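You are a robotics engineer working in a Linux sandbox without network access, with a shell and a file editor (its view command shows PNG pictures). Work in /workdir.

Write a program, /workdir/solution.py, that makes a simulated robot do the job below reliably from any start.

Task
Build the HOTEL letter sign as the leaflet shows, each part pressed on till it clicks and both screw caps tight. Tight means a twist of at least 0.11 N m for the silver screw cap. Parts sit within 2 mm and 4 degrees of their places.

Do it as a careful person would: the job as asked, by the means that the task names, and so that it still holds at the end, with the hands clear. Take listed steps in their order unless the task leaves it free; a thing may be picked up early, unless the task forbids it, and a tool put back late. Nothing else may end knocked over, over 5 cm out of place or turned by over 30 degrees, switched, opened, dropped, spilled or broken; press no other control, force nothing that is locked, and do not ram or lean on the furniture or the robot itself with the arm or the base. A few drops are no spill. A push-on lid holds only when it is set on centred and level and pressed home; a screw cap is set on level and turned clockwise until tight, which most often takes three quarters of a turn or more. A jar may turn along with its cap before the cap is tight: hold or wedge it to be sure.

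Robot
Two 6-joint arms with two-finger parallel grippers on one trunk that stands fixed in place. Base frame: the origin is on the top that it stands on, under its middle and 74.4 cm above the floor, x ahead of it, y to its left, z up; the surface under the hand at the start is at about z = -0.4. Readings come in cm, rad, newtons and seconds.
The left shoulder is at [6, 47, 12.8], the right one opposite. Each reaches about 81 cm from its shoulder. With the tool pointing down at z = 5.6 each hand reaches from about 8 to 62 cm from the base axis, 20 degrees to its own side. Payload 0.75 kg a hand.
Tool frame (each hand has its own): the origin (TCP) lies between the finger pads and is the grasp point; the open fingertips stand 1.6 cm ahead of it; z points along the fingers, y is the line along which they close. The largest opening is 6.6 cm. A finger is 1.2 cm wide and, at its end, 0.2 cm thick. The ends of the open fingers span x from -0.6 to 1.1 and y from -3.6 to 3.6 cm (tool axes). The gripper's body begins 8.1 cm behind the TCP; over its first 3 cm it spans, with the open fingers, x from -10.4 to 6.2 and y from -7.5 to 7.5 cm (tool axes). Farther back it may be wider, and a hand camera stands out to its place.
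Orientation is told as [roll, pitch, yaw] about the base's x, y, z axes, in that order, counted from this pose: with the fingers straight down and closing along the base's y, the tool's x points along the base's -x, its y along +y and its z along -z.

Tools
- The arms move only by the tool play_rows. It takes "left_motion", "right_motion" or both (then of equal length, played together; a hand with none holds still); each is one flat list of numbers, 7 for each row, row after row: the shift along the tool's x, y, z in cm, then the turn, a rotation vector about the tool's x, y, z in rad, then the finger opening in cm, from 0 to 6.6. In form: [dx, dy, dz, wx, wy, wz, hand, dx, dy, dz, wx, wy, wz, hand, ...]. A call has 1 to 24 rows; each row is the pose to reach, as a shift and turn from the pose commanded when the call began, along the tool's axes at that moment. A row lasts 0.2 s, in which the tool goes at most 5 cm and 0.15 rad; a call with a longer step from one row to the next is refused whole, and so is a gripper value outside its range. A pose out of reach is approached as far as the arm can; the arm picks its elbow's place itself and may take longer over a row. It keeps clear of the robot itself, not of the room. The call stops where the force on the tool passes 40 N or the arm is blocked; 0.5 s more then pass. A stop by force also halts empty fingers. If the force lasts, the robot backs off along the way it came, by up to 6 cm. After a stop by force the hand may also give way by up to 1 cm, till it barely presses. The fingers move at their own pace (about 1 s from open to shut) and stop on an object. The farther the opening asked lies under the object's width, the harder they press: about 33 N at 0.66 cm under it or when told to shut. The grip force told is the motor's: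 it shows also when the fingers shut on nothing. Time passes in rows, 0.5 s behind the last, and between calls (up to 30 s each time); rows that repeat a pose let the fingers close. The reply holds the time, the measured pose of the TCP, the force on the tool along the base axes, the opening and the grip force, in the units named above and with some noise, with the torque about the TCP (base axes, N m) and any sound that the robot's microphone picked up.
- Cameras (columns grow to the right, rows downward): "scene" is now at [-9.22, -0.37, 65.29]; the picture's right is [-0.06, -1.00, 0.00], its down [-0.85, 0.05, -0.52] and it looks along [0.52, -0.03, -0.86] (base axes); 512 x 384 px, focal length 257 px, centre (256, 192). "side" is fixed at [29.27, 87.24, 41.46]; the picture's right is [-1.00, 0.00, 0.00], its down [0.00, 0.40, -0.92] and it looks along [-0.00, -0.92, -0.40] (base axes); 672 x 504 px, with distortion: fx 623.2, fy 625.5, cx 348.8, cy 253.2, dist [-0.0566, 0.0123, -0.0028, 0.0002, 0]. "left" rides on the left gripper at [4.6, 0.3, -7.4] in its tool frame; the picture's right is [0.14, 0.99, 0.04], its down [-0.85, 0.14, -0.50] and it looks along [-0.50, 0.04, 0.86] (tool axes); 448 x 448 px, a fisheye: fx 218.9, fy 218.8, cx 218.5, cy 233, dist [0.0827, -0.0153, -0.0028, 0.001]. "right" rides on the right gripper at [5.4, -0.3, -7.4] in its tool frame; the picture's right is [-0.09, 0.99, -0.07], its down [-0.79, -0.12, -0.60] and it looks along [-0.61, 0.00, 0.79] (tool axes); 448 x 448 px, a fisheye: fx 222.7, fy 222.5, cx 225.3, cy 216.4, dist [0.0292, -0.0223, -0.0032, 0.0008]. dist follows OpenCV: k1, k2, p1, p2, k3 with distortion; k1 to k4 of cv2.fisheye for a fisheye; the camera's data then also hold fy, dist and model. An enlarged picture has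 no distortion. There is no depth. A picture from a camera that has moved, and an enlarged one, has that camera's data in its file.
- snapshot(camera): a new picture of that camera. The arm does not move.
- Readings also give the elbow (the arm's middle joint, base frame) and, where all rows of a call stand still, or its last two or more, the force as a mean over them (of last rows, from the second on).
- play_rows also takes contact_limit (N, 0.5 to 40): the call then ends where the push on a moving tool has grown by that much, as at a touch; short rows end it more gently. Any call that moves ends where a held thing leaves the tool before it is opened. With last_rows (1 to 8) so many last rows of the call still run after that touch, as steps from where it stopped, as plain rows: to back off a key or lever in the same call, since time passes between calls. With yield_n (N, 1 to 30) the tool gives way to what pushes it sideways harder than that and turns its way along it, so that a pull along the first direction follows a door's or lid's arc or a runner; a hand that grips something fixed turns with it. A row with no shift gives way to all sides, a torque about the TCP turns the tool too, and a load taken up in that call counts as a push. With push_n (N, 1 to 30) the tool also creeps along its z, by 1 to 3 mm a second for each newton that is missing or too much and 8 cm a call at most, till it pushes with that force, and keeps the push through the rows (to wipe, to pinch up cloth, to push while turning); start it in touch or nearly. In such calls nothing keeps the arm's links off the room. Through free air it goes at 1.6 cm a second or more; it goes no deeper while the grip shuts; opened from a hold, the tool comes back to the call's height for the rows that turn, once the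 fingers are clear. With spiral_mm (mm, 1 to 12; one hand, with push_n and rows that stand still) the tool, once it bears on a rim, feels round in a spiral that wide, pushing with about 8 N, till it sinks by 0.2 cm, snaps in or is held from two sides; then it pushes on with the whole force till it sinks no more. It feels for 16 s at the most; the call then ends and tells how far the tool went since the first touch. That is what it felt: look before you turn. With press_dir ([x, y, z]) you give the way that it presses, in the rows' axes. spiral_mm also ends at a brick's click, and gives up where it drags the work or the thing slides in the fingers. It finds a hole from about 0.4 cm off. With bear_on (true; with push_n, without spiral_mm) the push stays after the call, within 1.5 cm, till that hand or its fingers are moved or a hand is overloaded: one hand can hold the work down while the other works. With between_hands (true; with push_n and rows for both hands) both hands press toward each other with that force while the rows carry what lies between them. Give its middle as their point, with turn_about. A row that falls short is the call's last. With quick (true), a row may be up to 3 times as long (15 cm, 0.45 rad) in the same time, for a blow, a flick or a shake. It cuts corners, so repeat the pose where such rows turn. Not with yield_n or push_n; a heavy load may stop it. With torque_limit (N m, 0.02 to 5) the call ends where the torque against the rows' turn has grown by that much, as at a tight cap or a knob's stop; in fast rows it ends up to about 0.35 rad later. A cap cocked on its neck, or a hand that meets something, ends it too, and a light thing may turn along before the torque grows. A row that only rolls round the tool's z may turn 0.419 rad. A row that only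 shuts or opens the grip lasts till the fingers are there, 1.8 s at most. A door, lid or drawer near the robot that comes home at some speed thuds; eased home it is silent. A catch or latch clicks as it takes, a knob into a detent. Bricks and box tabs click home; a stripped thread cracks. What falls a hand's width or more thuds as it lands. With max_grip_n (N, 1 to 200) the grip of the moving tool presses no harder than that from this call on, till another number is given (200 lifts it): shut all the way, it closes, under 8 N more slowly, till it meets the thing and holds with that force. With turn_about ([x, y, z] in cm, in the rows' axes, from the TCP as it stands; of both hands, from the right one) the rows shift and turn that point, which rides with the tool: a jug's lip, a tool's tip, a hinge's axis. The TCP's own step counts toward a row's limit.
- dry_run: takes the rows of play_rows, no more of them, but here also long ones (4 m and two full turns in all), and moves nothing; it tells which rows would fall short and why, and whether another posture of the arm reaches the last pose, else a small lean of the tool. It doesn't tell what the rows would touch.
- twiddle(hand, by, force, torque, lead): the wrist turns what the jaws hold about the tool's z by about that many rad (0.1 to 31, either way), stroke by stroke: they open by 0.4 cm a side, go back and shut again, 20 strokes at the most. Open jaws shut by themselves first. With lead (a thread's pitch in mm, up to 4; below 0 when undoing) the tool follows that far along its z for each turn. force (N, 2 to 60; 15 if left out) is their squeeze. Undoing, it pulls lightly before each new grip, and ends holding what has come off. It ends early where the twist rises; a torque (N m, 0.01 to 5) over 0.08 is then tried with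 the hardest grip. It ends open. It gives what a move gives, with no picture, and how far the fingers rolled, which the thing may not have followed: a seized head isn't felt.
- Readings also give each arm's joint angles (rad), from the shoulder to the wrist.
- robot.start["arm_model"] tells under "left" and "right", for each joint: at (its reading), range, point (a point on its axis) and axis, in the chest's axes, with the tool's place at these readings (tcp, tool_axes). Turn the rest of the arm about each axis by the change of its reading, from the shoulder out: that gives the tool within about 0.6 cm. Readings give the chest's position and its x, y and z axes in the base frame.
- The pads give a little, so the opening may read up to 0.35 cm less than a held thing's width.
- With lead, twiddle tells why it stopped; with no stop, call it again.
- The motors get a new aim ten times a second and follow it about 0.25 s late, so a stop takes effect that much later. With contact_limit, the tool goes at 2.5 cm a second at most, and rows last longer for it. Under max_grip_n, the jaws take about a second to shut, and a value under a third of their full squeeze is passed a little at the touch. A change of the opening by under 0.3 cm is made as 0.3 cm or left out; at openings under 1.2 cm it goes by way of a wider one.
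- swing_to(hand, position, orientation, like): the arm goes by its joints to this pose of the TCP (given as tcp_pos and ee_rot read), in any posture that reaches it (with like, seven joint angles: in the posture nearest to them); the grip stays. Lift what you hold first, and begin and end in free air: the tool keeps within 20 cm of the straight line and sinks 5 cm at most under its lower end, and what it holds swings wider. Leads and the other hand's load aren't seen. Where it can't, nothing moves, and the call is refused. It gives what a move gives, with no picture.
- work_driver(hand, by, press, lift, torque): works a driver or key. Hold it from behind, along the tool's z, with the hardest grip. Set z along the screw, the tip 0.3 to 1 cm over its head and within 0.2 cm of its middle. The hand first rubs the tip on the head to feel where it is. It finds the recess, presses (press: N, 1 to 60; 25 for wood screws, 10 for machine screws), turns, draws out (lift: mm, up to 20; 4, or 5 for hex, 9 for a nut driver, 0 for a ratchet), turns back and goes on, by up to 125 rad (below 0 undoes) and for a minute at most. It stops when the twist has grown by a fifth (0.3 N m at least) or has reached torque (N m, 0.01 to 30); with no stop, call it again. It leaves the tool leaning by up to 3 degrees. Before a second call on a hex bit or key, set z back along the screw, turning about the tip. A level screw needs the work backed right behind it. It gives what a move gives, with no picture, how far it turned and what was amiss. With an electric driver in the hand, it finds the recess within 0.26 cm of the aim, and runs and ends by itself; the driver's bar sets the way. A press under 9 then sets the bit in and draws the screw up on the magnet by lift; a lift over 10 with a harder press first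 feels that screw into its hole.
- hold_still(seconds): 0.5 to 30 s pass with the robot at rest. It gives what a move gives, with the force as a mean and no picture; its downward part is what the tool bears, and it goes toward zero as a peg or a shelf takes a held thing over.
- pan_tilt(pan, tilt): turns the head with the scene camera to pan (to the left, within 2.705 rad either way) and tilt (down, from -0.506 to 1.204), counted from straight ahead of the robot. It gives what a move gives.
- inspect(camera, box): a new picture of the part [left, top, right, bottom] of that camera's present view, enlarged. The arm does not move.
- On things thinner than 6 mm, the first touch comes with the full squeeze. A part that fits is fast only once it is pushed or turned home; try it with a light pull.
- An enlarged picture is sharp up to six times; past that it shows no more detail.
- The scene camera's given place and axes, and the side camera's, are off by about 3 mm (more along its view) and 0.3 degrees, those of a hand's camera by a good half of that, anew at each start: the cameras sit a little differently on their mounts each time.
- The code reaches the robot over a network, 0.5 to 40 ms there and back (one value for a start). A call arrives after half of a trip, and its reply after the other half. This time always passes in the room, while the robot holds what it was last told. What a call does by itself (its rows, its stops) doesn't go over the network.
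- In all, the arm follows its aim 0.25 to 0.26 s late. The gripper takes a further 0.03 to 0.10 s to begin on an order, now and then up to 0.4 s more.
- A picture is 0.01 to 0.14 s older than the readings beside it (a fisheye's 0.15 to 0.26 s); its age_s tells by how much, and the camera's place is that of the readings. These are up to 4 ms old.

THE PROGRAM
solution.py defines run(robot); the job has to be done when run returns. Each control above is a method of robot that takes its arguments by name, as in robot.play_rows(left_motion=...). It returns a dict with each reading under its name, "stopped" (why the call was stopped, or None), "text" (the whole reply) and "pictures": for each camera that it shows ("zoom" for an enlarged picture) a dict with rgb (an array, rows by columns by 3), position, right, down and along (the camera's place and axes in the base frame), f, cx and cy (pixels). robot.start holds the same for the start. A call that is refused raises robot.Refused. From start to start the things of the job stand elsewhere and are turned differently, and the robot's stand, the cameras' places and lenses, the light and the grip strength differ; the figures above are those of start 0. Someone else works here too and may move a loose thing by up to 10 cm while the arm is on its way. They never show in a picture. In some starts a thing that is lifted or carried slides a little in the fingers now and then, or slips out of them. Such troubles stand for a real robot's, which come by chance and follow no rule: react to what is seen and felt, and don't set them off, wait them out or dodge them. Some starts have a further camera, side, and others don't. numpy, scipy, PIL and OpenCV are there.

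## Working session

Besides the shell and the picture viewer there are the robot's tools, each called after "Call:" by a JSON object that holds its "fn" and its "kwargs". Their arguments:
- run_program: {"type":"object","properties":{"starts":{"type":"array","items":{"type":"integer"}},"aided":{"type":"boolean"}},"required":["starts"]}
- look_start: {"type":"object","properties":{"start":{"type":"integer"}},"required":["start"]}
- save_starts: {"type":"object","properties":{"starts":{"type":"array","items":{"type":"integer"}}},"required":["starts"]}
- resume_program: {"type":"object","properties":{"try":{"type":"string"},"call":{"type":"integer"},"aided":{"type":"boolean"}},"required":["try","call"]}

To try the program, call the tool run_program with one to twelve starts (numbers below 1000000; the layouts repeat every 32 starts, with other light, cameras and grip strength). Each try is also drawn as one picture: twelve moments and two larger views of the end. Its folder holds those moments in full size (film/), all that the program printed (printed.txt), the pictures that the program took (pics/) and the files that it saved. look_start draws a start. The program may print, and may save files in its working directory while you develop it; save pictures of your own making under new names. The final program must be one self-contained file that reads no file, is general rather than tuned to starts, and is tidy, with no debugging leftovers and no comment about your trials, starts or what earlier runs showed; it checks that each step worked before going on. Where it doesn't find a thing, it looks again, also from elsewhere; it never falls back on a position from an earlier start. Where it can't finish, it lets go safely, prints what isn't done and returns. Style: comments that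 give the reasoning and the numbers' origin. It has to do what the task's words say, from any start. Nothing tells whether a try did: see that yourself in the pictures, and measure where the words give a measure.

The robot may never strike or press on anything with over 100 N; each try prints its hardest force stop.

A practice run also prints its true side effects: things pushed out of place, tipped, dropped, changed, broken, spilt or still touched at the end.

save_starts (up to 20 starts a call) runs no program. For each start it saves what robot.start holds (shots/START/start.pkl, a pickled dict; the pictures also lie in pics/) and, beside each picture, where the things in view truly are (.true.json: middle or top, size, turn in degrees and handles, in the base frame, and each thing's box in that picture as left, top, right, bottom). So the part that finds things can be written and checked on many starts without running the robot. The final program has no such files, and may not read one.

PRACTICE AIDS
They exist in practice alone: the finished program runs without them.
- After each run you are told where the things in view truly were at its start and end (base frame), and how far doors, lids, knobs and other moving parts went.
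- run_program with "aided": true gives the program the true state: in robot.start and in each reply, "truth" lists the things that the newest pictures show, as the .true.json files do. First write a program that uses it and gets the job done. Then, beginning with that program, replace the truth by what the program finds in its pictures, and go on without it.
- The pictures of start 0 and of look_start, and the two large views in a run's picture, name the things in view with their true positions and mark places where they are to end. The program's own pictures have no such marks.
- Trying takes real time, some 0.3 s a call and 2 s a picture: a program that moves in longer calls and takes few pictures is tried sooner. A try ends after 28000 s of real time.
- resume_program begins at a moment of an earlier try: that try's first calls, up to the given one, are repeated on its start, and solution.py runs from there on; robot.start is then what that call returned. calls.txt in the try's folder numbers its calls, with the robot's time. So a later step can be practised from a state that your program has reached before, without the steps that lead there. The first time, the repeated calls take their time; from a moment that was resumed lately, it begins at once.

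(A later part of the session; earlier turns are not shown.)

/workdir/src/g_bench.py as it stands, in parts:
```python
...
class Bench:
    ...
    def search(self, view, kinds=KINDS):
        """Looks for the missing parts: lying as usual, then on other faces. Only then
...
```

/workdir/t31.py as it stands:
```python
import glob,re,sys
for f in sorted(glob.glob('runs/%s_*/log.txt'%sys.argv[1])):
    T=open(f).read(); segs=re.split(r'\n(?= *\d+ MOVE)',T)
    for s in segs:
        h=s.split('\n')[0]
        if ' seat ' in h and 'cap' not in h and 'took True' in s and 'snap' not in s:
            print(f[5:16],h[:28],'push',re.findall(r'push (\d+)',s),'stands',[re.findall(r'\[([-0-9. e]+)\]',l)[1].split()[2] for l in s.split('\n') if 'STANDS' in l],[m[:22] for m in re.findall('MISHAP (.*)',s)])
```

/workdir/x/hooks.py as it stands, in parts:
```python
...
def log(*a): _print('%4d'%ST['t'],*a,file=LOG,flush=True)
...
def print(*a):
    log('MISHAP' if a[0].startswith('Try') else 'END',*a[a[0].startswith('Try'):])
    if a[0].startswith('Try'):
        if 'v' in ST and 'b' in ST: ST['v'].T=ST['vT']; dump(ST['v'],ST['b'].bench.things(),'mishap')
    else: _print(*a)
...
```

```bash
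cd /workdir; N=14 ./ms 031; python3 t31.py 031; ./lg 031_start71 "MOVE|HEARD|MISHAP|STANDS|push 3[0-9]|push 4" | cut -c1-150 | head -90
```

```text
71: 316 doesn't go in|459 isn't where it was|553 isn't where it was|640 isn't where it was|738 isn't where it was|828 isn't where it was|933 isn't where it was|1032 isn't where it was|1139 isn't where it was|1239 isn't where it was|1337 isn't where it was|
72: 129 l:40 N |134 has to come out again|472 a fitted part has come loo|
74: 
75: 991 has just been moved|
76: 348 has just been moved|525 a fitted part has come loo|
77: 
78: 508 l:held thing left the tool|696 r:held thing left the tool|
79: 
80: 
81: 842 r:held thing left the tool|
85: 182 doesn't go in|679 a fitted part has come loo|
87: 491 doesn't go in|686 a fitted part has come loo|
031_start71  243 MOVE module  right [15. push ['0', '0', '0', '0'] stands [] ["the part doesn't go in"]
031_start71 1383 MOVE module  right [15. push [] stands [] []
031_start72   59 MOVE module  left [58.7 push ['0', '18', '24', '29', '33', '0', '18', '24', '29'] stands ['0.06', '0.16'] ['stopped in row 4 (left', 'the part has to come o']
031_start78  494 MOVE block T left [39.2 push [] stands [] ['stopped in row 6 (left']
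031_start78  672 MOVE block L right [38. push [] stands [] ['stopped in row 5 (righ']
031_start85  105 MOVE module  left [34.9 push ['0', '0', '0', '0'] stands [] ["the part doesn't go in"]
031_start87  406 MOVE module  right [23. push ['0', '0', '0', '0'] stands [] ["the part doesn't go in"]
 60 MOVE module left [49.64 21.96 1.1] -> [30.07 -1.5 1.71] seat lean 0 0 w 3.88 cost 1.2 wall 502
 105 #12 look .95/501 [-.01 -.05 -.05] STANDS .99 [-.01 .05 .03 .01 -.01 .01]
 113 HEARD snap None [2.4 -.2 25.8]
 115 MOVE module left [50.58 7.01 1.11] -> [29.72 7.85 1.71] seat lean 10 10 w 3.88 cost 2.1 wall 633
 156 #17 look .93/476 [-.02 .04 -.08] STANDS .96 [.05 -.02 .04 -.01 0 -.01]
 163 HEARD snap None [1.9 -.2 21.9]
 165 MOVE module left [50.95 16 1.1] -> [29.45 15.4 1.71] seat lean 10 10 w 3.88 cost 2.3 wall 730
 201 #22 look .93/329 [.02 .03 -.06] STANDS .98 [.06 -.01 0 -0 .01 -0]
 208 HEARD snap None [1.2 0 17.9]
 210 MOVE module left [48.67 1.62 1.09] -> [15.67 7.07 .26] stage lean 20 20 w 3.88 cost 3.1 wall 821
 243 MOVE module right [15.6 7.09 .26] -> [30.55 -14.82 1.71] seat lean 0 0 w 3.88 cost .1 wall 864
 316 MISHAP the part doesn't go in
 331 MOVE module right [27.93 -12.96 2.17] -> [30.55 -14.79 1.71] seat lean 0 0 w 1.16 cost .2 wall 1159
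 386 #38 look .90/368 [.04 .05 .02] STANDS .93 [-.01 .02 .15 .01 0 -.01]
 392 HEARD snap None [-1.2 2.1 18.2]
 446 MOVE module right [30.55 4.45 2.09] -> [18.76 -19.95 .67] stage lean 30 40 w 3.88 cost 4.9 wall 1381
 459 MISHAP the part isn't where it was
 543 MOVE module left [30.76 4.5 2.09] -> [32.26 2.05 2.57] stage lean 30 40 w 3.88 cost 5.6 wall 1561
 553 MISHAP the part isn't where it was
 634 MOVE module left [27.88 5.18 2.1] -> [30.92 2.26 2.57] stage lean 40 30 w 3.88 cost 5.5 wall 1734
 640 MISHAP the part isn't where it was
 725 MOVE module right [27.7 5.29 2.1] -> [13.73 -3.93 .67] stage lean 40 30 w 3.88 cost 5.0 wall 1907
 738 MISHAP the part isn't where it was
 823 MOVE module left [30.61 9.61 2.61] -> [30.92 2.26 2.57] stage lean 43 30 w 3.88 cost 4.8 wall 2089
 828 MISHAP the part isn't where it was
 913 MOVE module left [30.36 9.8 2.69] -> [15.7 -4.36 .67] stage lean 38 30 w 3.88 cost 4.6 wall 2283
 933 MISHAP the part isn't where it was
1019 MOVE module right [30.32 -.83 3.01] -> [13.73 -3.93 .67] stage lean 21 20 w 3.88 cost 3.4 wall 2481
1032 MISHAP the part isn't where it was
1118 MOVE module right [30.33 -.83 3.07] -> [38.48 -18.45 1.5] stage lean 18 20 w 3.88 cost 3.5 wall 2687
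1133 MOVE module right [29.98 -1.38 3.03] -> [30.27 -7.23 1.72] seat lean 0 0 w 1.16 cost .2 wall 2704
1137 MOVE module right [29.78 -1.41 2.45] -> [30.27 -7.23 1.72] seat lean 9 0 w 1.16 cost .8 wall 2712
1139 MISHAP the part isn't where it was
1223 MOVE module left [30.63 9.69 2.59] -> [32.26 2.05 2.57] stage lean 34 40 w 3.88 cost 5.8 wall 2891
1233 MOVE module left [30.7 10.13 2.39] -> [24.45 12.02 2.09] stage lean 14 30 w 1.31 cost 7.4 wall 2903
1239 MISHAP the part isn't where it was
1318 MOVE module left [30.66 9.84 2.63] -> [15.14 1.55 .67] stage lean 38 30 w 3.88 cost 5.2 wall 3079
1337 MISHAP the part isn't where it was
1346 MOVE module left [54.66 34 .88] -> [15.14 1.55 .26] stage lean 9 10 w 1.16 cost 2.8 wall 3126
1383 MOVE module right [15.08 1.8 .26] -> [30.27 -7.23 1.72] seat lean 0 0 w 1.16 cost .2 wall 3172
```

```bash
cd /workdir && W=150 ./seg 031_start71 243 392 | grep -v "push 0 \[[0-9]"; echo; W=150 ./seg 031_start85 105 240 ; echo; W=150 ./seg 031_start87 406 540
```

```text
 243 MOVE module right [15.6 7.09 .26] -> [30.55 -14.82 1.71] seat lean 0 0 w 3.88 cost .1 wall 864
 253 #26 look .84/534 [.21 .04 .37] part .83 [-.05 -.05 .02 -0 0 .02] [1 -1 0 0]
 260 #27 look .87/399 [-.04 .11 -.05] took True .81 w 3.72 miss [-.07 -.02 -.09]
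 263 #28 look .89/355 [-.02 -.07 -.13] hold .83/0.83 [.08 -0 -.1 -.01 .03 -0] w 3.72
 266 #29 look .87/309 [.01 -.03 -.05] hold .96 [.03 0 -.07 -0 -.02 -0] w 3.72
 271 lower [-.08 .04 .68 0 -0 0] [-.16 .02 .62 -0 0 -0] [-1.5 -3.8 15.8]
 276 push 0 [-.73 -.4 .32 -.02 .01 -0] [30.12 -14.01 1.87] [-3.5 .4 12]
 278 #30 look .87/314 [-.03 .03 0] hold .86 [.03 .01 -.29 .01 -0 -0] w 3.72
 283 lower [-.07 .05 .63 0 0 -0] [-.08 .08 .58 -0 -0 -0] [-3.1 -4.6 16.4]
 288 push 0 [-.75 -.11 .42 -.01 .01 -.01] [30.42 -13.93 1.67] [-.3 1.6 13.9]
 290 #31 look .88/307 [.03 .01 -.02] hold .89 [.03 -.01 -.22 -.01 .02 0] w 3.72
 299 lower [-.11 -.01 .68 0 0 0] [-.11 -0 .65 -0 -0 0] [-4.4 -4.9 18.3]
 303 push 0 [-.4 -.04 .62 -.01 0 -.01] [30.5 -14.24 1.66] [-2.5 .6 16.9]
 306 #32 look .87/299 [-.01 .01 -.02] hold .92 [0 -0 -.01 -0 -0 -0] w 3.72
 311 lower [-.01 -.05 .68 0 -0 -0] [-.11 .03 .65 -0 -0 -0] [-3.3 -4.6 16.3]
 316 push 0 [-.28 -.02 .64 -.01 0 -.01] [30.52 -14.36 1.67] [-2.2 .3 14.3]
 316 MISHAP the part doesn't go in
 325 lower [-1.91 -2.53 .66 -0 -0 .7] [-1.91 -2.52 .64 -0 -0 .7] [-1.2 -2.1 11]
 331 #33 SURVEY missing [('module' '')] scale .969 [28.7 -1.52 1.5]
 331 MOVE module right [27.93 -12.96 2.17] -> [30.55 -14.79 1.71] seat lean 0 0 w 1.16 cost .2 wall 1159
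 363 #34 look .86/1005 [-.05 -.11 .1] part .96 [-.06 .05 0 0 -0 -0] [1 -1 0 -1]
 371 #35 look .87/774 [.01 .06 -.14] took True .96 w 1.03 miss [-.03 -.08 -.19]
 373 #36 look .88/375 [.04 .1 -.04] hold .91 [.04 -.01 -.24 -.01 -.04 0] w 1.03
 376 #37 look .93/290 [-.01 -.07 -.05] hold .93 [-.01 0 .13 -0 .04 -.01] w 1.03
 383 lower [-.05 -.01 .59 0 0 0] [.02 -.04 .18 -.01 -.01 0] [-1.2 -2.3 8.5]
 386 #38 look .90/368 [.04 .05 .02] STANDS .93 [-.01 .02 .15 .01 0 -.01]
 391 lower [-2.3 -4.9 14.5]
 392 HEARD snap None [-1.2 2.1 18.2]
 392 push 18 [30.51 -14.74 2.57] [-1.2 2.1 18.2]

 105 MOVE module left [34.94 24.98 1.11] -> [26.22 1.82 1.7] seat lean 0 0 w 3.79 cost .1 wall 491
 114 #13 look .90/965 [.02 -.13 .13] part .92 [-.03 -.06 -0 0 -0 -.01] [1 -.86 0 -.5]
 121 #14 look .90/806 [.05 -.04 -.07] took True .92 w 3.69 miss [-.06 .11 -.17]
 124 #15 look .95/373 [-0 -.02 -.05] hold .89 [.09 0 -.1 0 -.02 -0] w 3.69
 127 #16 look .93/316 [.04 .02 -.05] hold .92 [.02 -.01 -.05 0 0 0] w 3.69
 132 lower [.02 0 .69 0 -0 0] [-.16 -.05 .58 0 0 0] [-2 2.8 10.5]
 137 push 0 [-.04 .12 .28 .01 -.01 -0] [26.11 1.8 1.76] [-.4 1.6 11.8]
 139 #17 look .94/306 [.01 -.01 .02] hold .94 [-.01 0 -.18 -0 -.01 -0] w 3.69
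 144 lower [-.01 0 .58 0 -0 0] [-.13 -.07 .51 0 -0 0] [-1.8 3.9 12.2]
 149 push 0 [-.03 .31 .36 .01 -.01 -0] [25.91 1.82 1.67] [-2.8 5.1 10.5]
 151 #18 look .94/322 [0 .02 .01] hold .93 [-0 .01 -.12 0 -.01 -0] w 3.69
 160 lower [-.05 -.19 .56 -0 .01 0] [-.06 -.21 .55 -0 .01 0] [-1 1.5 8.5]
 165 push 0 [-0 .08 .46 .01 -.01 -0] [26.14 1.87 1.64] [-1.2 1.5 5.9]
 169 #19 look .93/322 [-.06 -.06 -.02] hold .92 [.01 -.01 -.1 -.01 -.01 0] w 3.69
 178 lower [-.15 -.1 .55 0 0 -0] [-.17 -.11 .54 0 0 -0] [-.8 4 10.4]
 182 push 0 [-.08 -.35 .49 0 -0 0] [26.57 1.8 1.57] [-1.1 5.1 9.9]
 182 MISHAP the part doesn't go in
 191 lower [2.91 2.31 .61 0 -0 -.28] [2.82 2.29 .54 0 -0 -.28] [-2.5 2.5 8.8]
 198 #20 SURVEY missing [] scale .947 [25.14 -7.35 1.51]
 198 MOVE module right [23.96 4.64 2.16] -> [26.46 -7.32 1.71] seat lean 0 0 w 3.79 cost .1 wall 747
 211 #21 look .89/746 [-.04 -.24 .16] part 1.00 [-.05 -.01 0 0 -0 -0] [1 -.86 0 -.97]
 224 #22 look .89/578 [.03 -.03 .04] took True .97 w 3.69 miss [-.09 -.04 .03]
 227 #23 look .92/464 [-.02 -.01 -.09] hold .87 [-.1 -.01 -.15 -0 .01 -0] w 3.69
 230 #24 look .88/499 [-.01 -.03 -.01] hold .96 [.03 0 -.04 -0 .01 0] w 3.69
 238 lower [-.07 -.08 .58 -0 .01 0] [.03 .02 .15 .01 .01 0] [-1.4 -2.9 7.8]

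 406 MOVE module right [23.22 1.55 2.16] -> [27.05 -6.04 1.71] seat lean 0 0 w 3.91 cost .1 wall 992
 417 #42 look .90/1064 [-.06 -.04 .01] part .98 [.44 .11 0 -0 0 0] [1 0 0 -.99]
 427 #43 look .88/792 [.06 -.01 -.01] took True .97 w 3.76 miss [-.09 -.05 .05]
 430 #44 look .91/561 [-0 .07 -.07] hold .88 [-.01 -.02 -.05 -.01 .07 -0] w 3.76
 433 #45 look .87/506 [.06 .01 -.03] hold .95 [.08 0 -.14 0 -.06 -0] w 3.76
 440 lower [.12 0 .6 -0 -0 0] [.18 -.05 .59 0 -0 -0] [-1.7 -3.8 12.2]
 445 push 0 [.81 .79 .39 .02 -.01 -0] [26.24 -5.27 2.05] [-4.1 .2 10.4]
 447 #46 look .89/520 [-.02 .03 -.02] hold .89 [.02 -.01 -.23 .01 .01 -0] w 3.78
 456 lower [.09 .07 .6 -0 0 0] [.23 .02 .63 0 -0 -0] [-2 -4 12.9]
 461 push 0 [.75 .35 .52 .01 -.01 0] [26.67 -5.3 1.95] [-2.8 -.4 10.6]
 463 #47 look .88/504 [.05 -.02 -.01] hold .93 [.03 0 -.15 -.01 0 .01] w 3.76
 470 lower [.05 .05 .63 0 -0 -0] [.04 .04 .64 0 0 -0] [-.8 -5 13.5]
 475 push 0 [-.01 -.07 .37 .01 .01 -.01] [27.1 -6.02 1.66] [-2.2 -4.8 13.4]
 478 #48 look .87/494 [-.04 -.01 -.03] hold .88 [.04 -0 -.04 .01 -0 -.01] w 3.76
 486 lower [.17 -.01 .68 -0 -.01 -0] [.16 -.03 .69 0 -0 -0] [-1.4 -2.7 12.6]
 491 push 0 [.81 .55 .59 .01 -.01 -0] [26.46 -5.15 1.84] [-2.4 1.9 8]
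 491 MISHAP the part doesn't go in
 501 lower [9.37 3.04 .67 0 0 1.01] [9.37 3.02 .58 0 0 1.01] [-1 -2.4 5.5]
 509 #49 SURVEY missing [] scale .977 [25.62 -.19 1.49]
 509 MOVE module right [23.83 3.34 2.16] -> [27.07 -5.99 1.7] seat lean 0 0 w 1.17 cost .1 wall 1305
 520 #50 look .82/985 [.03 -.14 -.05] part .97 [-.01 -.04 0 0 -0 0] [1 -1 0 -.99]
 532 #51 look .81/693 [-.01 .23 -.04] took True .93 w 1.04 miss [-.07 .16 -.02]
 534 #52 look .88/512 [.06 .07 -.06] hold .94 [-.1 -.02 -.12 0 -.01 -0] w 1.04
 538 #53 look .90/428 [-.02 .02 -.04] hold .91 [0 -0 0 0 .01 0] w 1.04
```

```bash
cd /workdir && cat > t42.py <<'E'
import glob,re,numpy as np,sys,collections
np.set_printoptions(precision=2,suppress=True,linewidth=200)
ins=[]
for d in sorted(sum([glob.glob('runs/%s_*'%r) for r in sys.argv[1:]],[])):
    try: L=open(d+'/log.txt').read().split('\n')
    except: continue
    cur=None
    for l in L:
        if ' MOVE ' in l:
            cur=None
            m=re.search(r'MOVE (\w+) (\w?) (\w+) .* seat lean (\d+) (\d+) w ([\d.]+)',l)
            if m: cur=dict(run=d[5:],t=l.split()[0],kind=m[1],letter=m[2],arm=m[3],lean=int(m[5]),w=float(m[6]),low=[],hold=[],stir=[],mis=[],stands=[],snap=0,pop=0); ins.append(cur)
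        if not cur: continue
        v=[np.array(x.split(),float) for x in re.findall(r'\[([-\d. e]+)\]',l)]
        if ' lower ' in l and len(v)==3 and not cur['mis']: cur['low'].append(v)
        if ' hold ' in l: cur['hold'].append(v[1])
        if 'push 0' in l and len(v)==3: cur['stir'].append(v)
        if 'MISHAP' in l: cur['mis'].append(l[12:40])
        if 'STANDS' in l: cur['stands'].append(v[1])
        if 'HEARD' in l: cur['snap']+=l.count('snap'); cur['pop']+=l.count(' pop')
ins=[c for c in ins if c['low']]
if __name__=='__main__':
  G=collections.defaultdict(list)
  for c in ins: G[c['kind'],c['letter'],round(c['w']),min(c['lean']//8*10,20)].append(c)
  for k in sorted(G):
    g=G[k]; n=np.array([len(c['low']) for c in g])
    print(k,len(g),'tries',np.bincount(n,minlength=5)[1:],'nogo',sum(any("go in" in m for m in c['mis']) for c in g),'stirred',sum(bool(c['stir']) for c in g),'pops',sum(c['pop']>0 for c in g),'out',sum(any("come o" in m for m in c['mis']) for c in g),
      'holdz %.2f+-%.2f'%(np.mean([sum(h[2] for h in c['hold'][:2]) for c in g]),np.std([sum(h[2] for h in c['hold'][:2]) for c in g])),'Fz %.1f'%np.mean([c['low'][0][2][2] for c in g]))
E
python3 t42.py 024 025 026 029 031
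```

```text
('bar', '', 1, 0) 28 tries [ 0 26  1  1] nogo 0 stirred 0 pops 0 out 0 holdz 0.00+-0.02 Fz 12.4
('bar', '', 1, 10) 7 tries [0 7 0 0] nogo 0 stirred 0 pops 0 out 0 holdz 0.12+-0.17 Fz 13.0
('block', 'E', 2, 0) 4 tries [4 0 0 0] nogo 0 stirred 0 pops 0 out 0 holdz 0.03+-0.03 Fz 1.2
('block', 'E', 5, 0) 41 tries [40  0  1  0] nogo 0 stirred 0 pops 1 out 0 holdz 0.01+-0.08 Fz 1.6
('block', 'E', 5, 10) 2 tries [2 0 0 0] nogo 0 stirred 0 pops 0 out 0 holdz -0.01+-0.03 Fz 0.4
('block', 'H', 5, 0) 37 tries [36  1  0  0] nogo 0 stirred 0 pops 1 out 0 holdz 0.02+-0.09 Fz 2.2
('block', 'H', 5, 10) 5 tries [5 0 0 0] nogo 0 stirred 0 pops 0 out 0 holdz 0.01+-0.03 Fz 2.2
('block', 'H', 6, 0) 7 tries [5 2 0 0] nogo 0 stirred 0 pops 0 out 0 holdz 0.02+-0.05 Fz 4.2
('block', 'L', 2, 0) 46 tries [43  3  0  0] nogo 0 stirred 0 pops 2 out 0 holdz 0.01+-0.07 Fz 2.7
('block', 'L', 5, 0) 1 tries [1 0 0 0] nogo 0 stirred 0 pops 0 out 0 holdz 0.07+-0.00 Fz 0.2
('block', 'O', 2, 0) 1 tries [1 0 0 0] nogo 0 stirred 0 pops 0 out 0 holdz 0.03+-0.00 Fz 6.5
('block', 'O', 5, 0) 41 tries [37  3  1  0] nogo 0 stirred 0 pops 3 out 0 holdz 0.02+-0.14 Fz 2.6
('block', 'O', 5, 10) 1 tries [1 0 0 0] nogo 0 stirred 0 pops 0 out 0 holdz 0.00+-0.00 Fz 0.9
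('block', 'O', 6, 0) 6 tries [6 0 0 0] nogo 0 stirred 0 pops 1 out 0 holdz -0.04+-0.07 Fz 1.0
('block', 'T', 2, 0) 48 tries [42  5  0  1] nogo 0 stirred 0 pops 0 out 1 holdz 0.03+-0.06 Fz 2.7
('block', 'T', 2, 10) 1 tries [1 0 0 0] nogo 0 stirred 0 pops 0 out 0 holdz 0.06+-0.00 Fz -0.3
('cap', '', 2, 0) 85 tries [83  0  0  2] nogo 2 stirred 85 pops 0 out 1 holdz 0.06+-0.12 Fz 8.9
('face', 'E', 2, 0) 8 tries [8 0 0 0] nogo 0 stirred 3 pops 0 out 0 holdz 0.01+-0.05 Fz 7.7
('face', 'E', 5, 0) 39 tries [39  0  0  0] nogo 0 stirred 6 pops 0 out 0 holdz 0.02+-0.13 Fz 7.0
('face', 'H', 5, 0) 37 tries [37  0  0  0] nogo 0 stirred 6 pops 0 out 0 holdz 0.06+-0.16 Fz 7.9
('face', 'H', 5, 10) 1 tries [1 0 0 0] nogo 0 stirred 0 pops 0 out 0 holdz -0.04+-0.00 Fz 7.0
('face', 'H', 6, 0) 7 tries [7 0 0 0] nogo 0 stirred 1 pops 0 out 0 holdz 0.02+-0.05 Fz 6.1
('face', 'L', 2, 0) 47 tries [47  0  0  0] nogo 0 stirred 6 pops 0 out 0 holdz 0.03+-0.07 Fz 8.1
('face', 'O', 5, 0) 40 tries [40  0  0  0] nogo 0 stirred 4 pops 0 out 0 holdz 0.02+-0.13 Fz 6.0
('face', 'O', 6, 0) 7 tries [7 0 0 0] nogo 0 stirred 1 pops 0 out 0 holdz -0.02+-0.04 Fz 5.6
('face', 'T', 2, 0) 52 tries [52  0  0  0] nogo 0 stirred 4 pops 0 out 5 holdz 0.03+-0.07 Fz 5.4
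('module', '', 1, 0) 111 tries [109   1   0   1] nogo 0 stirred 32 pops 0 out 3 holdz -0.07+-0.09 Fz 8.7
('module', '', 1, 10) 7 tries [7 0 0 0] nogo 0 stirred 1 pops 0 out 1 holdz 0.15+-0.11 Fz 6.2
('module', '', 4, 0) 132 tries [116  10   1   5] nogo 3 stirred 49 pops 0 out 1 holdz -0.08+-0.08 Fz 8.6
('module', '', 4, 10) 14 tries [14  0  0  0] nogo 0 stirred 6 pops 0 out 0 holdz -0.04+-0.11 Fz 9.6
```

```bash
cd /workdir && cat > t43.py <<'E'
from t42 import *
for w in (1,4):
    g=[c for c in ins if c['kind']=='module' and round(c['w'])==w and c['lean']<5]
    hz=np.array([sum(h[2] for h in c['hold'][:2]) for c in g]); z=np.array([c['low'][0][1][2] for c in g]); F=np.array([c['low'][0][2][2] for c in g])
    ok=z<.3
    print(w,'in',ok.sum(),'z %.2f+-%.2f'%(z[ok].mean(),z[ok].std()),np.polyfit(hz[ok],z[ok],1),'F',np.polyfit(hz[ok],F[ok],1),'| rim',(~ok).sum(),'z %.2f+-%.2f'%(z[~ok].mean(),z[~ok].std()),np.polyfit(hz[~ok],z[~ok],1),'F',np.polyfit(hz[~ok],F[~ok],1))
    for c,h in zip(g,hz):
        if len(c['low'])>1: print('  ',c['run'],c['t'],c['arm'],'%.2f'%h,c['low'][0][0][:3],c['low'][0][1][:3],c['low'][0][2],c['stir'] and c['stir'][0][0][:3],len(c['low']))
print('pops')
for c in ins:
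    if c['pop']: print(c['run'],c['t'],c['letter'],c['low'][-1][1],c['stands'][:1],c['snap'],c['pop'])
E
python3 t43.py 024 025 026 029 031; for a in "72 440 480" "76 490 535" "85 655 690" "87 660 695"; do set -- $a; ./seg 031_start$1 $2 $3 "HEARD|push|MISHAP|STANDS|MOVE"; echo; done
```

```text
1 in 83 z 0.15+-0.05 [-0.28  0.13] F [-4.4   7.33] | rim 28 z 0.46+-0.06 [0.1  0.47] F [-4.81 11.38]
   026_start59 111 left -0.27 [-0.03  0.02  0.51] [-0.02 -0.04  0.36] [-1.3  2.8  8.7] [ 0.02 -0.06  0.35] 4
   029_start70 192 right -0.21 [ 0.03 -0.01  0.65] [0.01 0.06 0.3 ] [-1.4 -3.7  9.7] [ 0.   -0.    0.26] 2
4 in 101 z 0.16+-0.06 [-0.42  0.13] F [-5.78  7.34] | rim 31 z 0.51+-0.09 [-0.65  0.46] F [-8.65 10.59]
   024_start43 43 left -0.23 [-0.01  0.08  0.6 ] [0.01 0.06 0.54] [-3.   4.8 11.5] [-0.    0.03  0.29] 2
   024_start44 348 left 0.04 [-0.01 -0.05  0.62] [-0.03 -0.09  0.38] [-2.3  6.2  9.5] [-0.14  0.07  0.27] 3
   025_start44 267 right 0.02 [-0.08  0.11  0.48] [-0.02  0.11  0.35] [-2.5 -5.8 11. ] [0.62 0.75 0.01] 2
   025_start53 251 right -0.24 [-0.08  0.04  0.56] [-0.04  0.03  0.27] [-0.3 -2.3 10.3] [-0.01 -0.01  0.26] 2
   025_start57 188 left -0.13 [-0.08 -0.16  0.68] [-0.09 -0.16  0.68] [-2.1  5.2 11.7] [0.03 0.06 0.32] 2
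   025_start59 365 right -0.24 [0.01 0.03 0.59] [-0.07  0.03  0.26] [-0.4 -2.1  9.1] [-0.04  0.02  0.24] 2
   026_start64 329 left 0.16 [-0.14 -0.06  0.41] [-0.17 -0.09  0.39] [-2.5  6.   5.9] [ 0.24 -1.04  0.17] 2
   026_start65 172 left -0.13 [-0.04  0.01  0.58] [0.08 0.04 0.56] [-1.3  3.9  8.7] [ 0.02 -0.08  0.31] 4
   026_start68 59 left -0.04 [ 0.08 -0.02  0.37] [ 0.08 -0.02  0.29] [-1.1  3.   7.5] [0.03 0.01 0.27] 2
   029_start87 413 right -0.23 [ 0.07 -0.07  0.65] [ 0.08 -0.08  0.65] [-1.6 -3.2 13.4] [0.54 0.4  0.44] 2
   031_start71 243 right -0.17 [-0.08  0.04  0.68] [-0.16  0.02  0.62] [-1.5 -3.8 15.8] [-0.73 -0.4   0.32] 4
   031_start74 157 left 0.01 [-0.06 -0.03  0.54] [ 0.   -0.08  0.24] [-1.1  2.2  7.9] [ 0.05 -0.01  0.25] 2
   031_start74 447 right -0.14 [0.   0.02 0.43] [-0.01  0.01  0.25] [-1.  -3.9  8.5] [-0.04  0.02  0.25] 4
   031_start75 60 left -0.05 [0.01 0.09 0.63] [0.02 0.11 0.61] [-2.4  3.1 11.5] [0.01 0.02 0.25] 2
   031_start85 105 left -0.15 [0.02 0.   0.69] [-0.16 -0.05  0.58] [-2.   2.8 10.5] [-0.04  0.12  0.28] 4
   031_start87 406 right -0.19 [0.12 0.   0.6 ] [ 0.18 -0.05  0.59] [-1.7 -3.8 12.2] [0.81 0.79 0.39] 4
pops
024_start44 623 L [ 0.   -0.07  0.3  -0.01 -0.01  0.  ] [array([ 0.04,  0.  ,  0.15, -0.  ,  0.01, -0.01])] 2 1
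024_start50 628 L [-0.01 -0.02  0.2  -0.01 -0.01 -0.  ] [array([0.04, 0.01, 0.13, 0.  , 0.01, 0.  ])] 2 1
025_start60 473 O [ 0.04  0.04  0.14  0.01 -0.01  0.  ] [array([ 0.01, -0.01,  0.13,  0.  ,  0.01,  0.01])] 2 1
029_start70 477 O [ 0.07  0.06  0.12  0.   -0.01  0.  ] [array([ 0.03, -0.01,  0.12,  0.01,  0.01,  0.01])] 2 1
031_start72 437 O [ 0.05  0.07  0.14  0.02 -0.01  0.  ] [array([ 0.03,  0.04,  0.14,  0.  ,  0.  , -0.01])] 2 1
031_start76 481 H [ 0.07  0.01  0.16  0.01 -0.02  0.  ] [array([ 0.05,  0.03,  0.11, -0.  ,  0.  ,  0.  ])] 2 1
031_start85 628 E [ 0.02 -0.07  0.15 -0.01 -0.02  0.  ] [array([ 0.02, -0.03,  0.11, -0.  , -0.  ,  0.  ])] 2 1
031_start87 645 O [ 0.05 -0.08  0.14 -0.01  0.01  0.  ] [array([-0.05, -0.01,  0.13, -0.01, -0.01, -0.  ])] 2 1
 464 #56 look .94/730 [.02 .03 -.01] STANDS .98 [.03 .04 .14 0 0 -.01]
 471 push 18 [32.53 26.61 3.77] [1.7 .3 20.7]
 472 HEARD snap pop None [2.2 .1 23.4]
 472 MISHAP a fitted part has come loose
 473 HEARD snap None [2.6 -4.1 23.3]
 478 MOVE block T left [41.94 53.48 1.52] -> [31.77 18.93 2.58] seat lean 0 0 w 1.85 cost .2 wall 1213

 517 #55 look .90/554 [-.03 0 -.01] STANDS .97 [.05 .03 .11 -0 0 0]
 524 HEARD snap None [1 2.7 16.4]
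 524 push 18 [25.4 14.22 3.73] [1 2.7 16.4]
 525 HEARD pop None [-1.4 1.6 -.6]
 525 MISHAP a fitted part has come loose
 526 HEARD snap None [.6 .8 -.4]
 531 MOVE block T left [36.47 17.16 1.52] -> [26.93 -.97 2.58] seat lean 0 0 w 1.85 cost .2 wall 1274

 669 #70 look .93/639 [.04 -.02 -0] STANDS .99 [.02 -.03 .11 -0 -0 0]
 679 HEARD snap pop None [-3.5 .3 18.8]
 679 MISHAP a fitted part has come loose
 681 HEARD snap None [-3.2 -3 22.4]
 686 MOVE block L left [36.65 11 1.52] -> [12.73 -1.87 .69] stage lean 0 0 w 1.80 cost 4.6 wall 1584

 679 #71 look .96/628 [.07 .04 -.01] STANDS .97 [-.05 -.01 .13 -.01 -.01 -0]
 685 HEARD snap None [.5 .7 15.8]
 685 push 18 [26.89 7.44 3.73] [.5 .7 15.8]
 686 HEARD pop None [-.2 -.3 -1.6]
 686 MISHAP a fitted part has come loose
 687 HEARD snap None [-1.1 1.8 -.8]
 693 MOVE block L left [39.49 17.03 1.52] -> [12.73 -1.87 .67] stage lean 0 0 w 1.86 cost 4.7 wall 1646
```

```bash
cd /workdir && cat src/f_survey.py; cat t35.py; ./lg 029_start71 "SURVEY|MOVE mod" | head -12 | cut -c1-130;  ./lg 031_start71 "SURVEY" | head -22 | cut -c1-100
```

```text
# --------------------------------------------------------------------------
# Finding things with the scene camera
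# --------------------------------------------------------------------------

TABLE_Z = -0.4                                     # roughly, as the task gives it
MAT_Z = 0.8                                        # the wooden mat's thickness
BENCH = np.array([(68, 60, 3), (68, -56, 3), (4, 36, 0), (4, -36, 0), (30, 66, 0), (30, -60, 0)])
SIDES = [pose(turn=np.pi / 2 * np.array(quarters)) for quarters in  # the six ways to lie
         ((0, 0, 0), (0, 1, 0), (1, 0, 0), (0, -1, 0), (-1, 0, 0), (2, 0, 0))]


def panorama(robot):
    """Enlarged pictures of the whole bench, joined to one of about 15 px/cm."""
    whole = View(robot.snapshot(camera="scene")["pictures"]["scene"])
    size = np.array(whole.rgb.shape[1::-1])
    tile = size / min(6, 1150 / whole.f[0])
    corners = np.clip(whole.project(BENCH), 0, size)
    low, high = corners.min(0), corners.max(0)
    lefts, tops = (np.linspace(low[k], high[k] - tile[k], int(np.ceil((high - low)[k] / tile[k])))
                   for k in (0, 1))
    return joined([robot.inspect(camera="scene", box=[x, y, x + tile[0], y + tile[1]])
                   ["pictures"]["zoom"] for y in tops for x in lefts])


def joined(tiles):
    """The tiles share their camera and differ only in where its axis meets them."""
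    centres = np.array([(tile["cx"], tile["cy"]) for tile in tiles])
    shifts = centres.max(0) - centres
    size = np.int32(shifts.max(0) + np.shape(tiles[0]["rgb"])[1::-1])
    total = 0
    for tile, shift in zip(tiles, shifts):
        rgb = np.asarray(tile["rgb"], np.float32)
        total = total + cv2.warpAffine(np.dstack([rgb, np.ones_like(rgb[..., 0])]),
                                       np.c_[np.eye(2), shift], size)
    view = View(dict(tiles[0], cx=centres[:, 0].max(), cy=centres[:, 1].max(),
                     rgb=total[..., :3] / np.maximum(total[..., 3:], 1e-6)))
    view.usable = cv2.erode(np.uint8(total[..., 3] > 0.5), np.ones((5, 5)), borderValue=0)
    return view


def find_plate(view):
    """The plate's pose and the kit's scale, or None. Also levels the view by the plate."""
    r, g, b = cv2.split(cv2.GaussianBlur(view.rgb, (0, 0), 1))
    blue = np.uint8((b > 1.25 * r) & (b > 1.15 * g))
    outlines = cv2.findContours(blue, cv2.RETR_EXTERNAL, cv2.CHAIN_APPROX_NONE)[0]
    if not outlines:
        return None
    top = TABLE_Z + MAT_Z + SIZE["plate_z"]
    rim = view.on_level(max(outlines, key=cv2.contourArea)[:, 0], top)
    (x, y), (a, b), angle = cv2.minAreaRect(np.float32(rim[:, :2]))
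    # One picture can't tell a small plate from a far one, so a plate of medium
    # size is fitted at the distance where it looks right, and then slid along
    # the line of sight, and scaled, until it lies on the mat.
    eye = view.T[:3, 3]
    middle = eye + ((x, y, top) - eye) * (2 * SIZE["plate_x"] + 0.3) / max(a, b)
    yaw = np.radians(angle if a > b else angle + 90)
    shape, fits = plate_shape().done(), []
    for turn in (0, np.pi):
        plate = Body(shape, flat(*middle, yaw + turn))
        plate.T = fit_body(view, plate, [], spread((0.3, 0.3, 0.8), 0.005, view.T)).T
        fits.append(fit_body(view, plate, [], spread(0.3, 0.01)))
    fit = max(fits, key=lambda f: f.score)
    if fit.score < 0.7:
        return None
    view.T = levelled(fit.T) @ inv(fit.T) @ view.T
    eye = view.T[:3, 3]
    scale = (top - eye[2]) / (fit.T[2, 3] - eye[2])
    return flat(*(eye + scale * (fit.T[:3, 3] - eye)), yaw_of(fit.T)), scale


def surroundings(plate, scale):
    """Boxes round the table, the wall behind it, the leaflet, the head's pole and the arms' feet."""
    def solid(T, *sides):
        return Body(Shape(1).box(*sides).done(), T, "room")
    table = raised(plate, -(SIZE["plate_z"] + SIZE["mat_z"]) * scale)
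    leaflet = plate @ pose((0, SIZE["leaflet_y"] * scale, -1.3), (-SIZE["leaflet_lean"], 0, 0))
    x = SIZE["leaflet_x"] * scale
    things = [solid(table, -120, 120, -60, 80, -5, 0), solid(table, -120, 120, 45, 80, 0, 38),
              solid(leaflet, -x, x, 0, 8, -5, 31),
              solid(pose(), -6, 5.5, -5.5, 5.5, -2, 3), solid(pose(), -12, 2.5, -3, 3, 0, 20)]
    # A foot is a thin octagon, 20 cm across, with a turret of 14 cm on it. The
    # shoulder above that always turns its narrow side to the hand.
    for side, (x, y) in itertools.product((-47, 47), ((10.2, 4.6), (7.4, 7.4), (4.6, 10.2))):
        things += [solid(pose((6, side, 0)), *np.multiply((-x, x, -y, y), share), -2, top)
                   for share, top in ((1, 0.4), (0.68, 8), (0.35, 18))]
    return things


def tints(rgb, grey):
    """How much (0 to 1) colours look like each kind of part, given the table's grey.

    In logarithms, green over blue is 0.2 to 0.4 on the mat and above 0.65 on a
    face; red over green is above 0.8 on the bar; red over blue is about 0.5 on
    the mat, -0.5 on the plate, and near 0 on what is white, grey or silver.
    """
    r, g, b = np.moveaxis(np.log((rgb + 10) / (grey + 10)), -1, 0)
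    red, plain = ramp(r - g, 0.45, 0.7), ramp(np.maximum(abs(r - b - 0.03), abs(r - g)), 0.38, 0.2)
    yellow = ramp(g - b, 0.42, 0.6) * (1 - red)
    wood = (r > b) * (1 - red - yellow)            # which a cap mirrors
    return dict(bar=red, face=yellow, block=plain, module=np.maximum(plain, 0.5 * yellow),
                cap=np.maximum(plain, 0.6 * wood))


def resting_turns(kind, letter, usual):
    """Orientations to try: on the faces a part is laid out on, or on the others."""
    # Of the letters, only an L has another outline when it lies upside down.
    first, then, step = dict(module=((0, 1), (2,), 10), bar=((0,), (1,), 2), cap=((0,), (1,), 180 if usual else 12)
                             ).get(kind, ((0,), range(1, 5 + (letter == "L")), 6))
    yaws = np.radians(np.arange(0, 360 if letter in ("T", "E", "L") else 180, step))
    return [flat(0, 0, 0, yaw) @ SIDES[i] for i in (first if usual else then) for yaw in yaws]


class Survey:
    """Searches a panorama for parts: first coarsely in a view from straight above."""

    DENSITY, TILE, MARGIN = 5, 70, 56              # px/cm; px; px, for half a bar

    def __init__(self, view, mat, level, grey):
        self.view, self.mat, self.level = view, mat, level
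        eye = view.T[:3, 3]
        # 70 x 140 cm of the table, and the margin.
        size = np.array([10, 5]) * self.TILE + 2 * self.MARGIN
        cx, cy = size / 2 + self.DENSITY * (np.array([4, 36]) - eye[1::-1])
        self.above = View(dict(rgb=np.zeros((1, 1, 3)), position=eye, right=(0, -1, 0),
                               down=(-1, 0, 0), along=-UP, cx=cx, cy=cy,
                               f=self.DENSITY * (eye[2] - level)))
        self.floor = self.above.on_level(np.stack(np.meshgrid(*map(np.arange, size)), -1), level)
        pixels = view.project(self.floor)
        rgb = view.sample(pixels, cv2.GaussianBlur(view.rgb, (0, 0), 1.0))
        self.free = view.shows(pixels)
        self.field = edge_field(rgb, 0.5, 0.025)
        self.tints = tints(rgb, grey)

    def covers(self, points):
        """The parts are laid out on or by the mat. Under 8 px/cm, a module can't be told from clutter."""
        return (self.mat.distance(points) < 17) & (norm(points - self.view.T[:3, 3]) < self.view.f[0] / 8)

    def rule_out(self, bodies, supports=()):
        """Blanks what the bodies hide, their edges, and those of what a part may lie on."""
        edges = self.above.project(visible_edges(self.view, [*bodies, *supports], spacing=1)[0])
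        for pixel in np.int32(edges.round()):
            cv2.circle(self.field, pixel, 2, 0, -1)
        points = self.floor[self.free] + 0.1 * UP
        self.free[self.free] = ~np.concatenate([hidden(self.view.T[:3, 3], part, bodies)
                                                for part in np.array_split(points, 20)])

    def clutter(self):
        """Where things lie that are too large for parts: over 3 cm wide and 90 cm2."""
        odd = (self.tints["block"] < 0.8) | (cv2.blur(norm(self.field), (11, 11)) > 0.3)
        odd &= self.free & (self.mat.distance(self.floor) > 1)
        odd = cv2.morphologyEx(np.uint8(odd), cv2.MORPH_OPEN, np.ones((3 * self.DENSITY,) * 2))
        labels = cv2.connectedComponents(odd)[1]
        odd &= (np.bincount(labels.ravel()) > 90 * self.DENSITY ** 2)[labels]
        return cv2.dilate(odd, np.ones((7, 7)))

    def guesses(self, part, usual):
        """Poses at which the part's outline and colour fit, best first."""
        free = self.free & self.covers(self.floor)
        tint = np.where(free, self.tints[part.kind], 0.3).astype(np.float32)
        field = self.field * free[..., None]
        n, found = self.TILE, []
        maps = np.stack([field[..., 0], field[..., 1], tint])
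        windows = np.lib.stride_tricks.sliding_window_view(maps, (n, n), (1, 2))
        busy = (tint > 0.7) & (norm(field) > 0.15)
        turns = resting_turns(part.kind, part.letter, usual)
        for top, left in itertools.product(*(range(self.MARGIN, side - self.MARGIN, n)
                                             for side in tint.shape)):
            if busy[top - 10:top + n + 10, left - 10:left + n + 10].sum() < 10:
                continue
            middle = np.array([left, top]) + n // 2
            poses, scores = [], []
            for turn in turns:
                height = self.level - apply(turn, part.shape.points)[:, 2].min()
                poses.append(pose(self.above.on_level(middle, height)) @ turn)
                layers, spots, weights = self._template(part.at(poses[-1]))
                spots = spots - n // 2
                scores.append(np.tensordot(weights, windows[layers, spots[:, 1], spots[:, 0]], 1))
            which, best = np.argmax(scores, 0), np.max(scores, 0)
            for row, column in np.argwhere(best == cv2.dilate(best, np.ones((9, 9)))):
                found.append((best[row, column], (left + column, top + row), poses[which[row, column]]))
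        found.sort(key=lambda guess: -guess[0])
        kept = []
        for _, pixel, T in found[:120]:
            T = pose(self.above.on_level(pixel, T[2, 3]), T[:3, :3])
            if self.covers(T[:3, 3]) and all(norm(gap(T, other)) > 0.8 for other in kept):
                kept.append(T)
        return kept

    def _template(self, body):
        shape, R, points = body.shape, body.T[:3, :3], body.points()
        front = np.einsum("nfi,ni->nf", shape.normals @ R.T, self.above.T[:3, 3] - points) > 0
        keep = np.flatnonzero((front[:, 0] != front[:, 1]) | front.all(1) & (shape.kinds == OUTER))
        keep = keep[np.linspace(0, len(keep) - 1, 60).astype(int)]
        pixels, along = in_picture(self.above, points[keep], unit(shape.tangents[keep] @ R.T))
        inside = self.above.project(apply(body.T, shape.core[:16]))
        return (np.repeat([0, 1, 2], [60, 60, len(inside)]),
                np.int32(np.vstack([pixels, pixels, inside]).round()),
                np.float32(np.r_[doubled(along).T.ravel() / 60, np.ones(len(inside)) / len(inside)]))
from dev import *
import sys,time
exec(load(*'abcdefgh'))
np.set_printoptions(precision=0,suppress=True,linewidth=200)
b0,view=restore('runs/%s/001s.pkl'%sys.argv[1],globals())
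print([(p.letter,p.T[:2,3]) for p in b0.loose if p.kind=='block'])
tg=Bench.try_guesses
def f(s,survey,key,way):
    t=time.time(); r=tg(s,survey,key,way); print(*key,way,len(r),'%.1fs'%(time.time()-t),' '.join('%s%.2f'%(p.T[:2,3],x) for p,x in sorted(r,key=lambda a:-a[1])[:3])); return r
Bench.try_guesses=f
t=time.time(); b=Bench(view,b0.plate.T,b0.scale); b.search(view); print(time.time()-t)
 5 #1 SURVEY missing [] scale .970 [28.72 -1.54 1.5]
 58 MOVE module left [54.61 33.99 .9] -> [29.74 7.86 1.71] seat lean 20 0 w 3.88 cost .8 wall 128
 108 MOVE module left [49.67 21.97 1.1] -> [30.08 -1.49 1.71] seat lean 0 0 w 3.88 cost 1.2 wall 209
 158 MOVE module left [50.61 7.01 1.11] -> [29.46 15.42 1.71] seat lean 10 10 w 3.88 cost 2.1 wall 295
 204 MOVE module left [50.98 16.01 1.09] -> [16.33 2.76 .26] stage lean 20 20 w 3.88 cost 3.1 wall 375
 232 MOVE module right [16.38 2.94 .26] -> [30.56 -14.82 1.71] seat lean 0 0 w 3.88 cost .1 wall 403
 267 MOVE module left [48.69 1.61 1.09] -> [15.67 7.07 .26] stage lean 20 20 w 3.88 cost 3.1 wall 457
 301 MOVE module right [15.64 7.28 .26] -> [30.29 -7.26 1.71] seat lean 0 0 w 3.88 cost .1 wall 493
 455 #51 SURVEY missing [] scale .970 [28.74 -1.55 1.5]
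 455 #52 SURVEY missing [] scale .970 [28.75 -1.55 1.49]
 455 #53 SURVEY missing [] scale .970 [28.75 -1.55 1.49]
 455 #54 SURVEY missing [('block' 'T')] scale .970 [28.75 -1.55 1.48]
 5 #1 SURVEY missing [('module' '')] scale .969 [28.71 -1.55 1.5]
 331 #33 SURVEY missing [('module' '')] scale .969 [28.7 -1.52 1.5]
 398 #39 SURVEY missing [('module' '')] scale .969 [28.71 -1.52 1.5]
 430 #41 SURVEY missing [('module' '')] scale .969 [28.71 -1.52 1.5]
 446 #43 SURVEY missing [] scale .969 [28.71 -1.52 1.5]
 468 #45 SURVEY missing [('module' '')] scale .969 [28.71 -1.52 1.5]
 468 #46 SURVEY missing [('module' '')] scale .969 [28.71 -1.52 1.5]
 527 #48 SURVEY missing [('module' '')] scale .969 [28.71 -1.52 1.5]
 543 #50 SURVEY missing [] scale .969 [28.71 -1.52 1.5]
 562 #52 SURVEY missing [('module' '')] scale .969 [28.7 -1.51 1.51]
 562 #53 SURVEY missing [('module' '')] scale .969 [28.7 -1.52 1.51]
 619 #55 SURVEY missing [('module' '')] scale .969 [28.7 -1.52 1.51]
 634 #57 SURVEY missing [] scale .969 [28.7 -1.52 1.51]
 648 #59 SURVEY missing [('module' '')] scale .969 [28.7 -1.51 1.51]
 648 #60 SURVEY missing [('module' '')] scale .969 [28.7 -1.52 1.51]
 707 #62 SURVEY missing [('module' '')] scale .969 [28.7 -1.52 1.51]
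 725 #64 SURVEY missing [] scale .969 [28.7 -1.52 1.51]
 747 #66 SURVEY missing [('module' '')] scale .969 [28.7 -1.52 1.51]
 747 #67 SURVEY missing [('module' '')] scale .969 [28.7 -1.52 1.51]
 807 #69 SURVEY missing [('module' '')] scale .969 [28.7 -1.52 1.51]
 823 #71 SURVEY missing [] scale .969 [28.7 -1.52 1.51]
 836 #73 SURVEY missing [('module' '')] scale .969 [28.7 -1.51 1.51]
```

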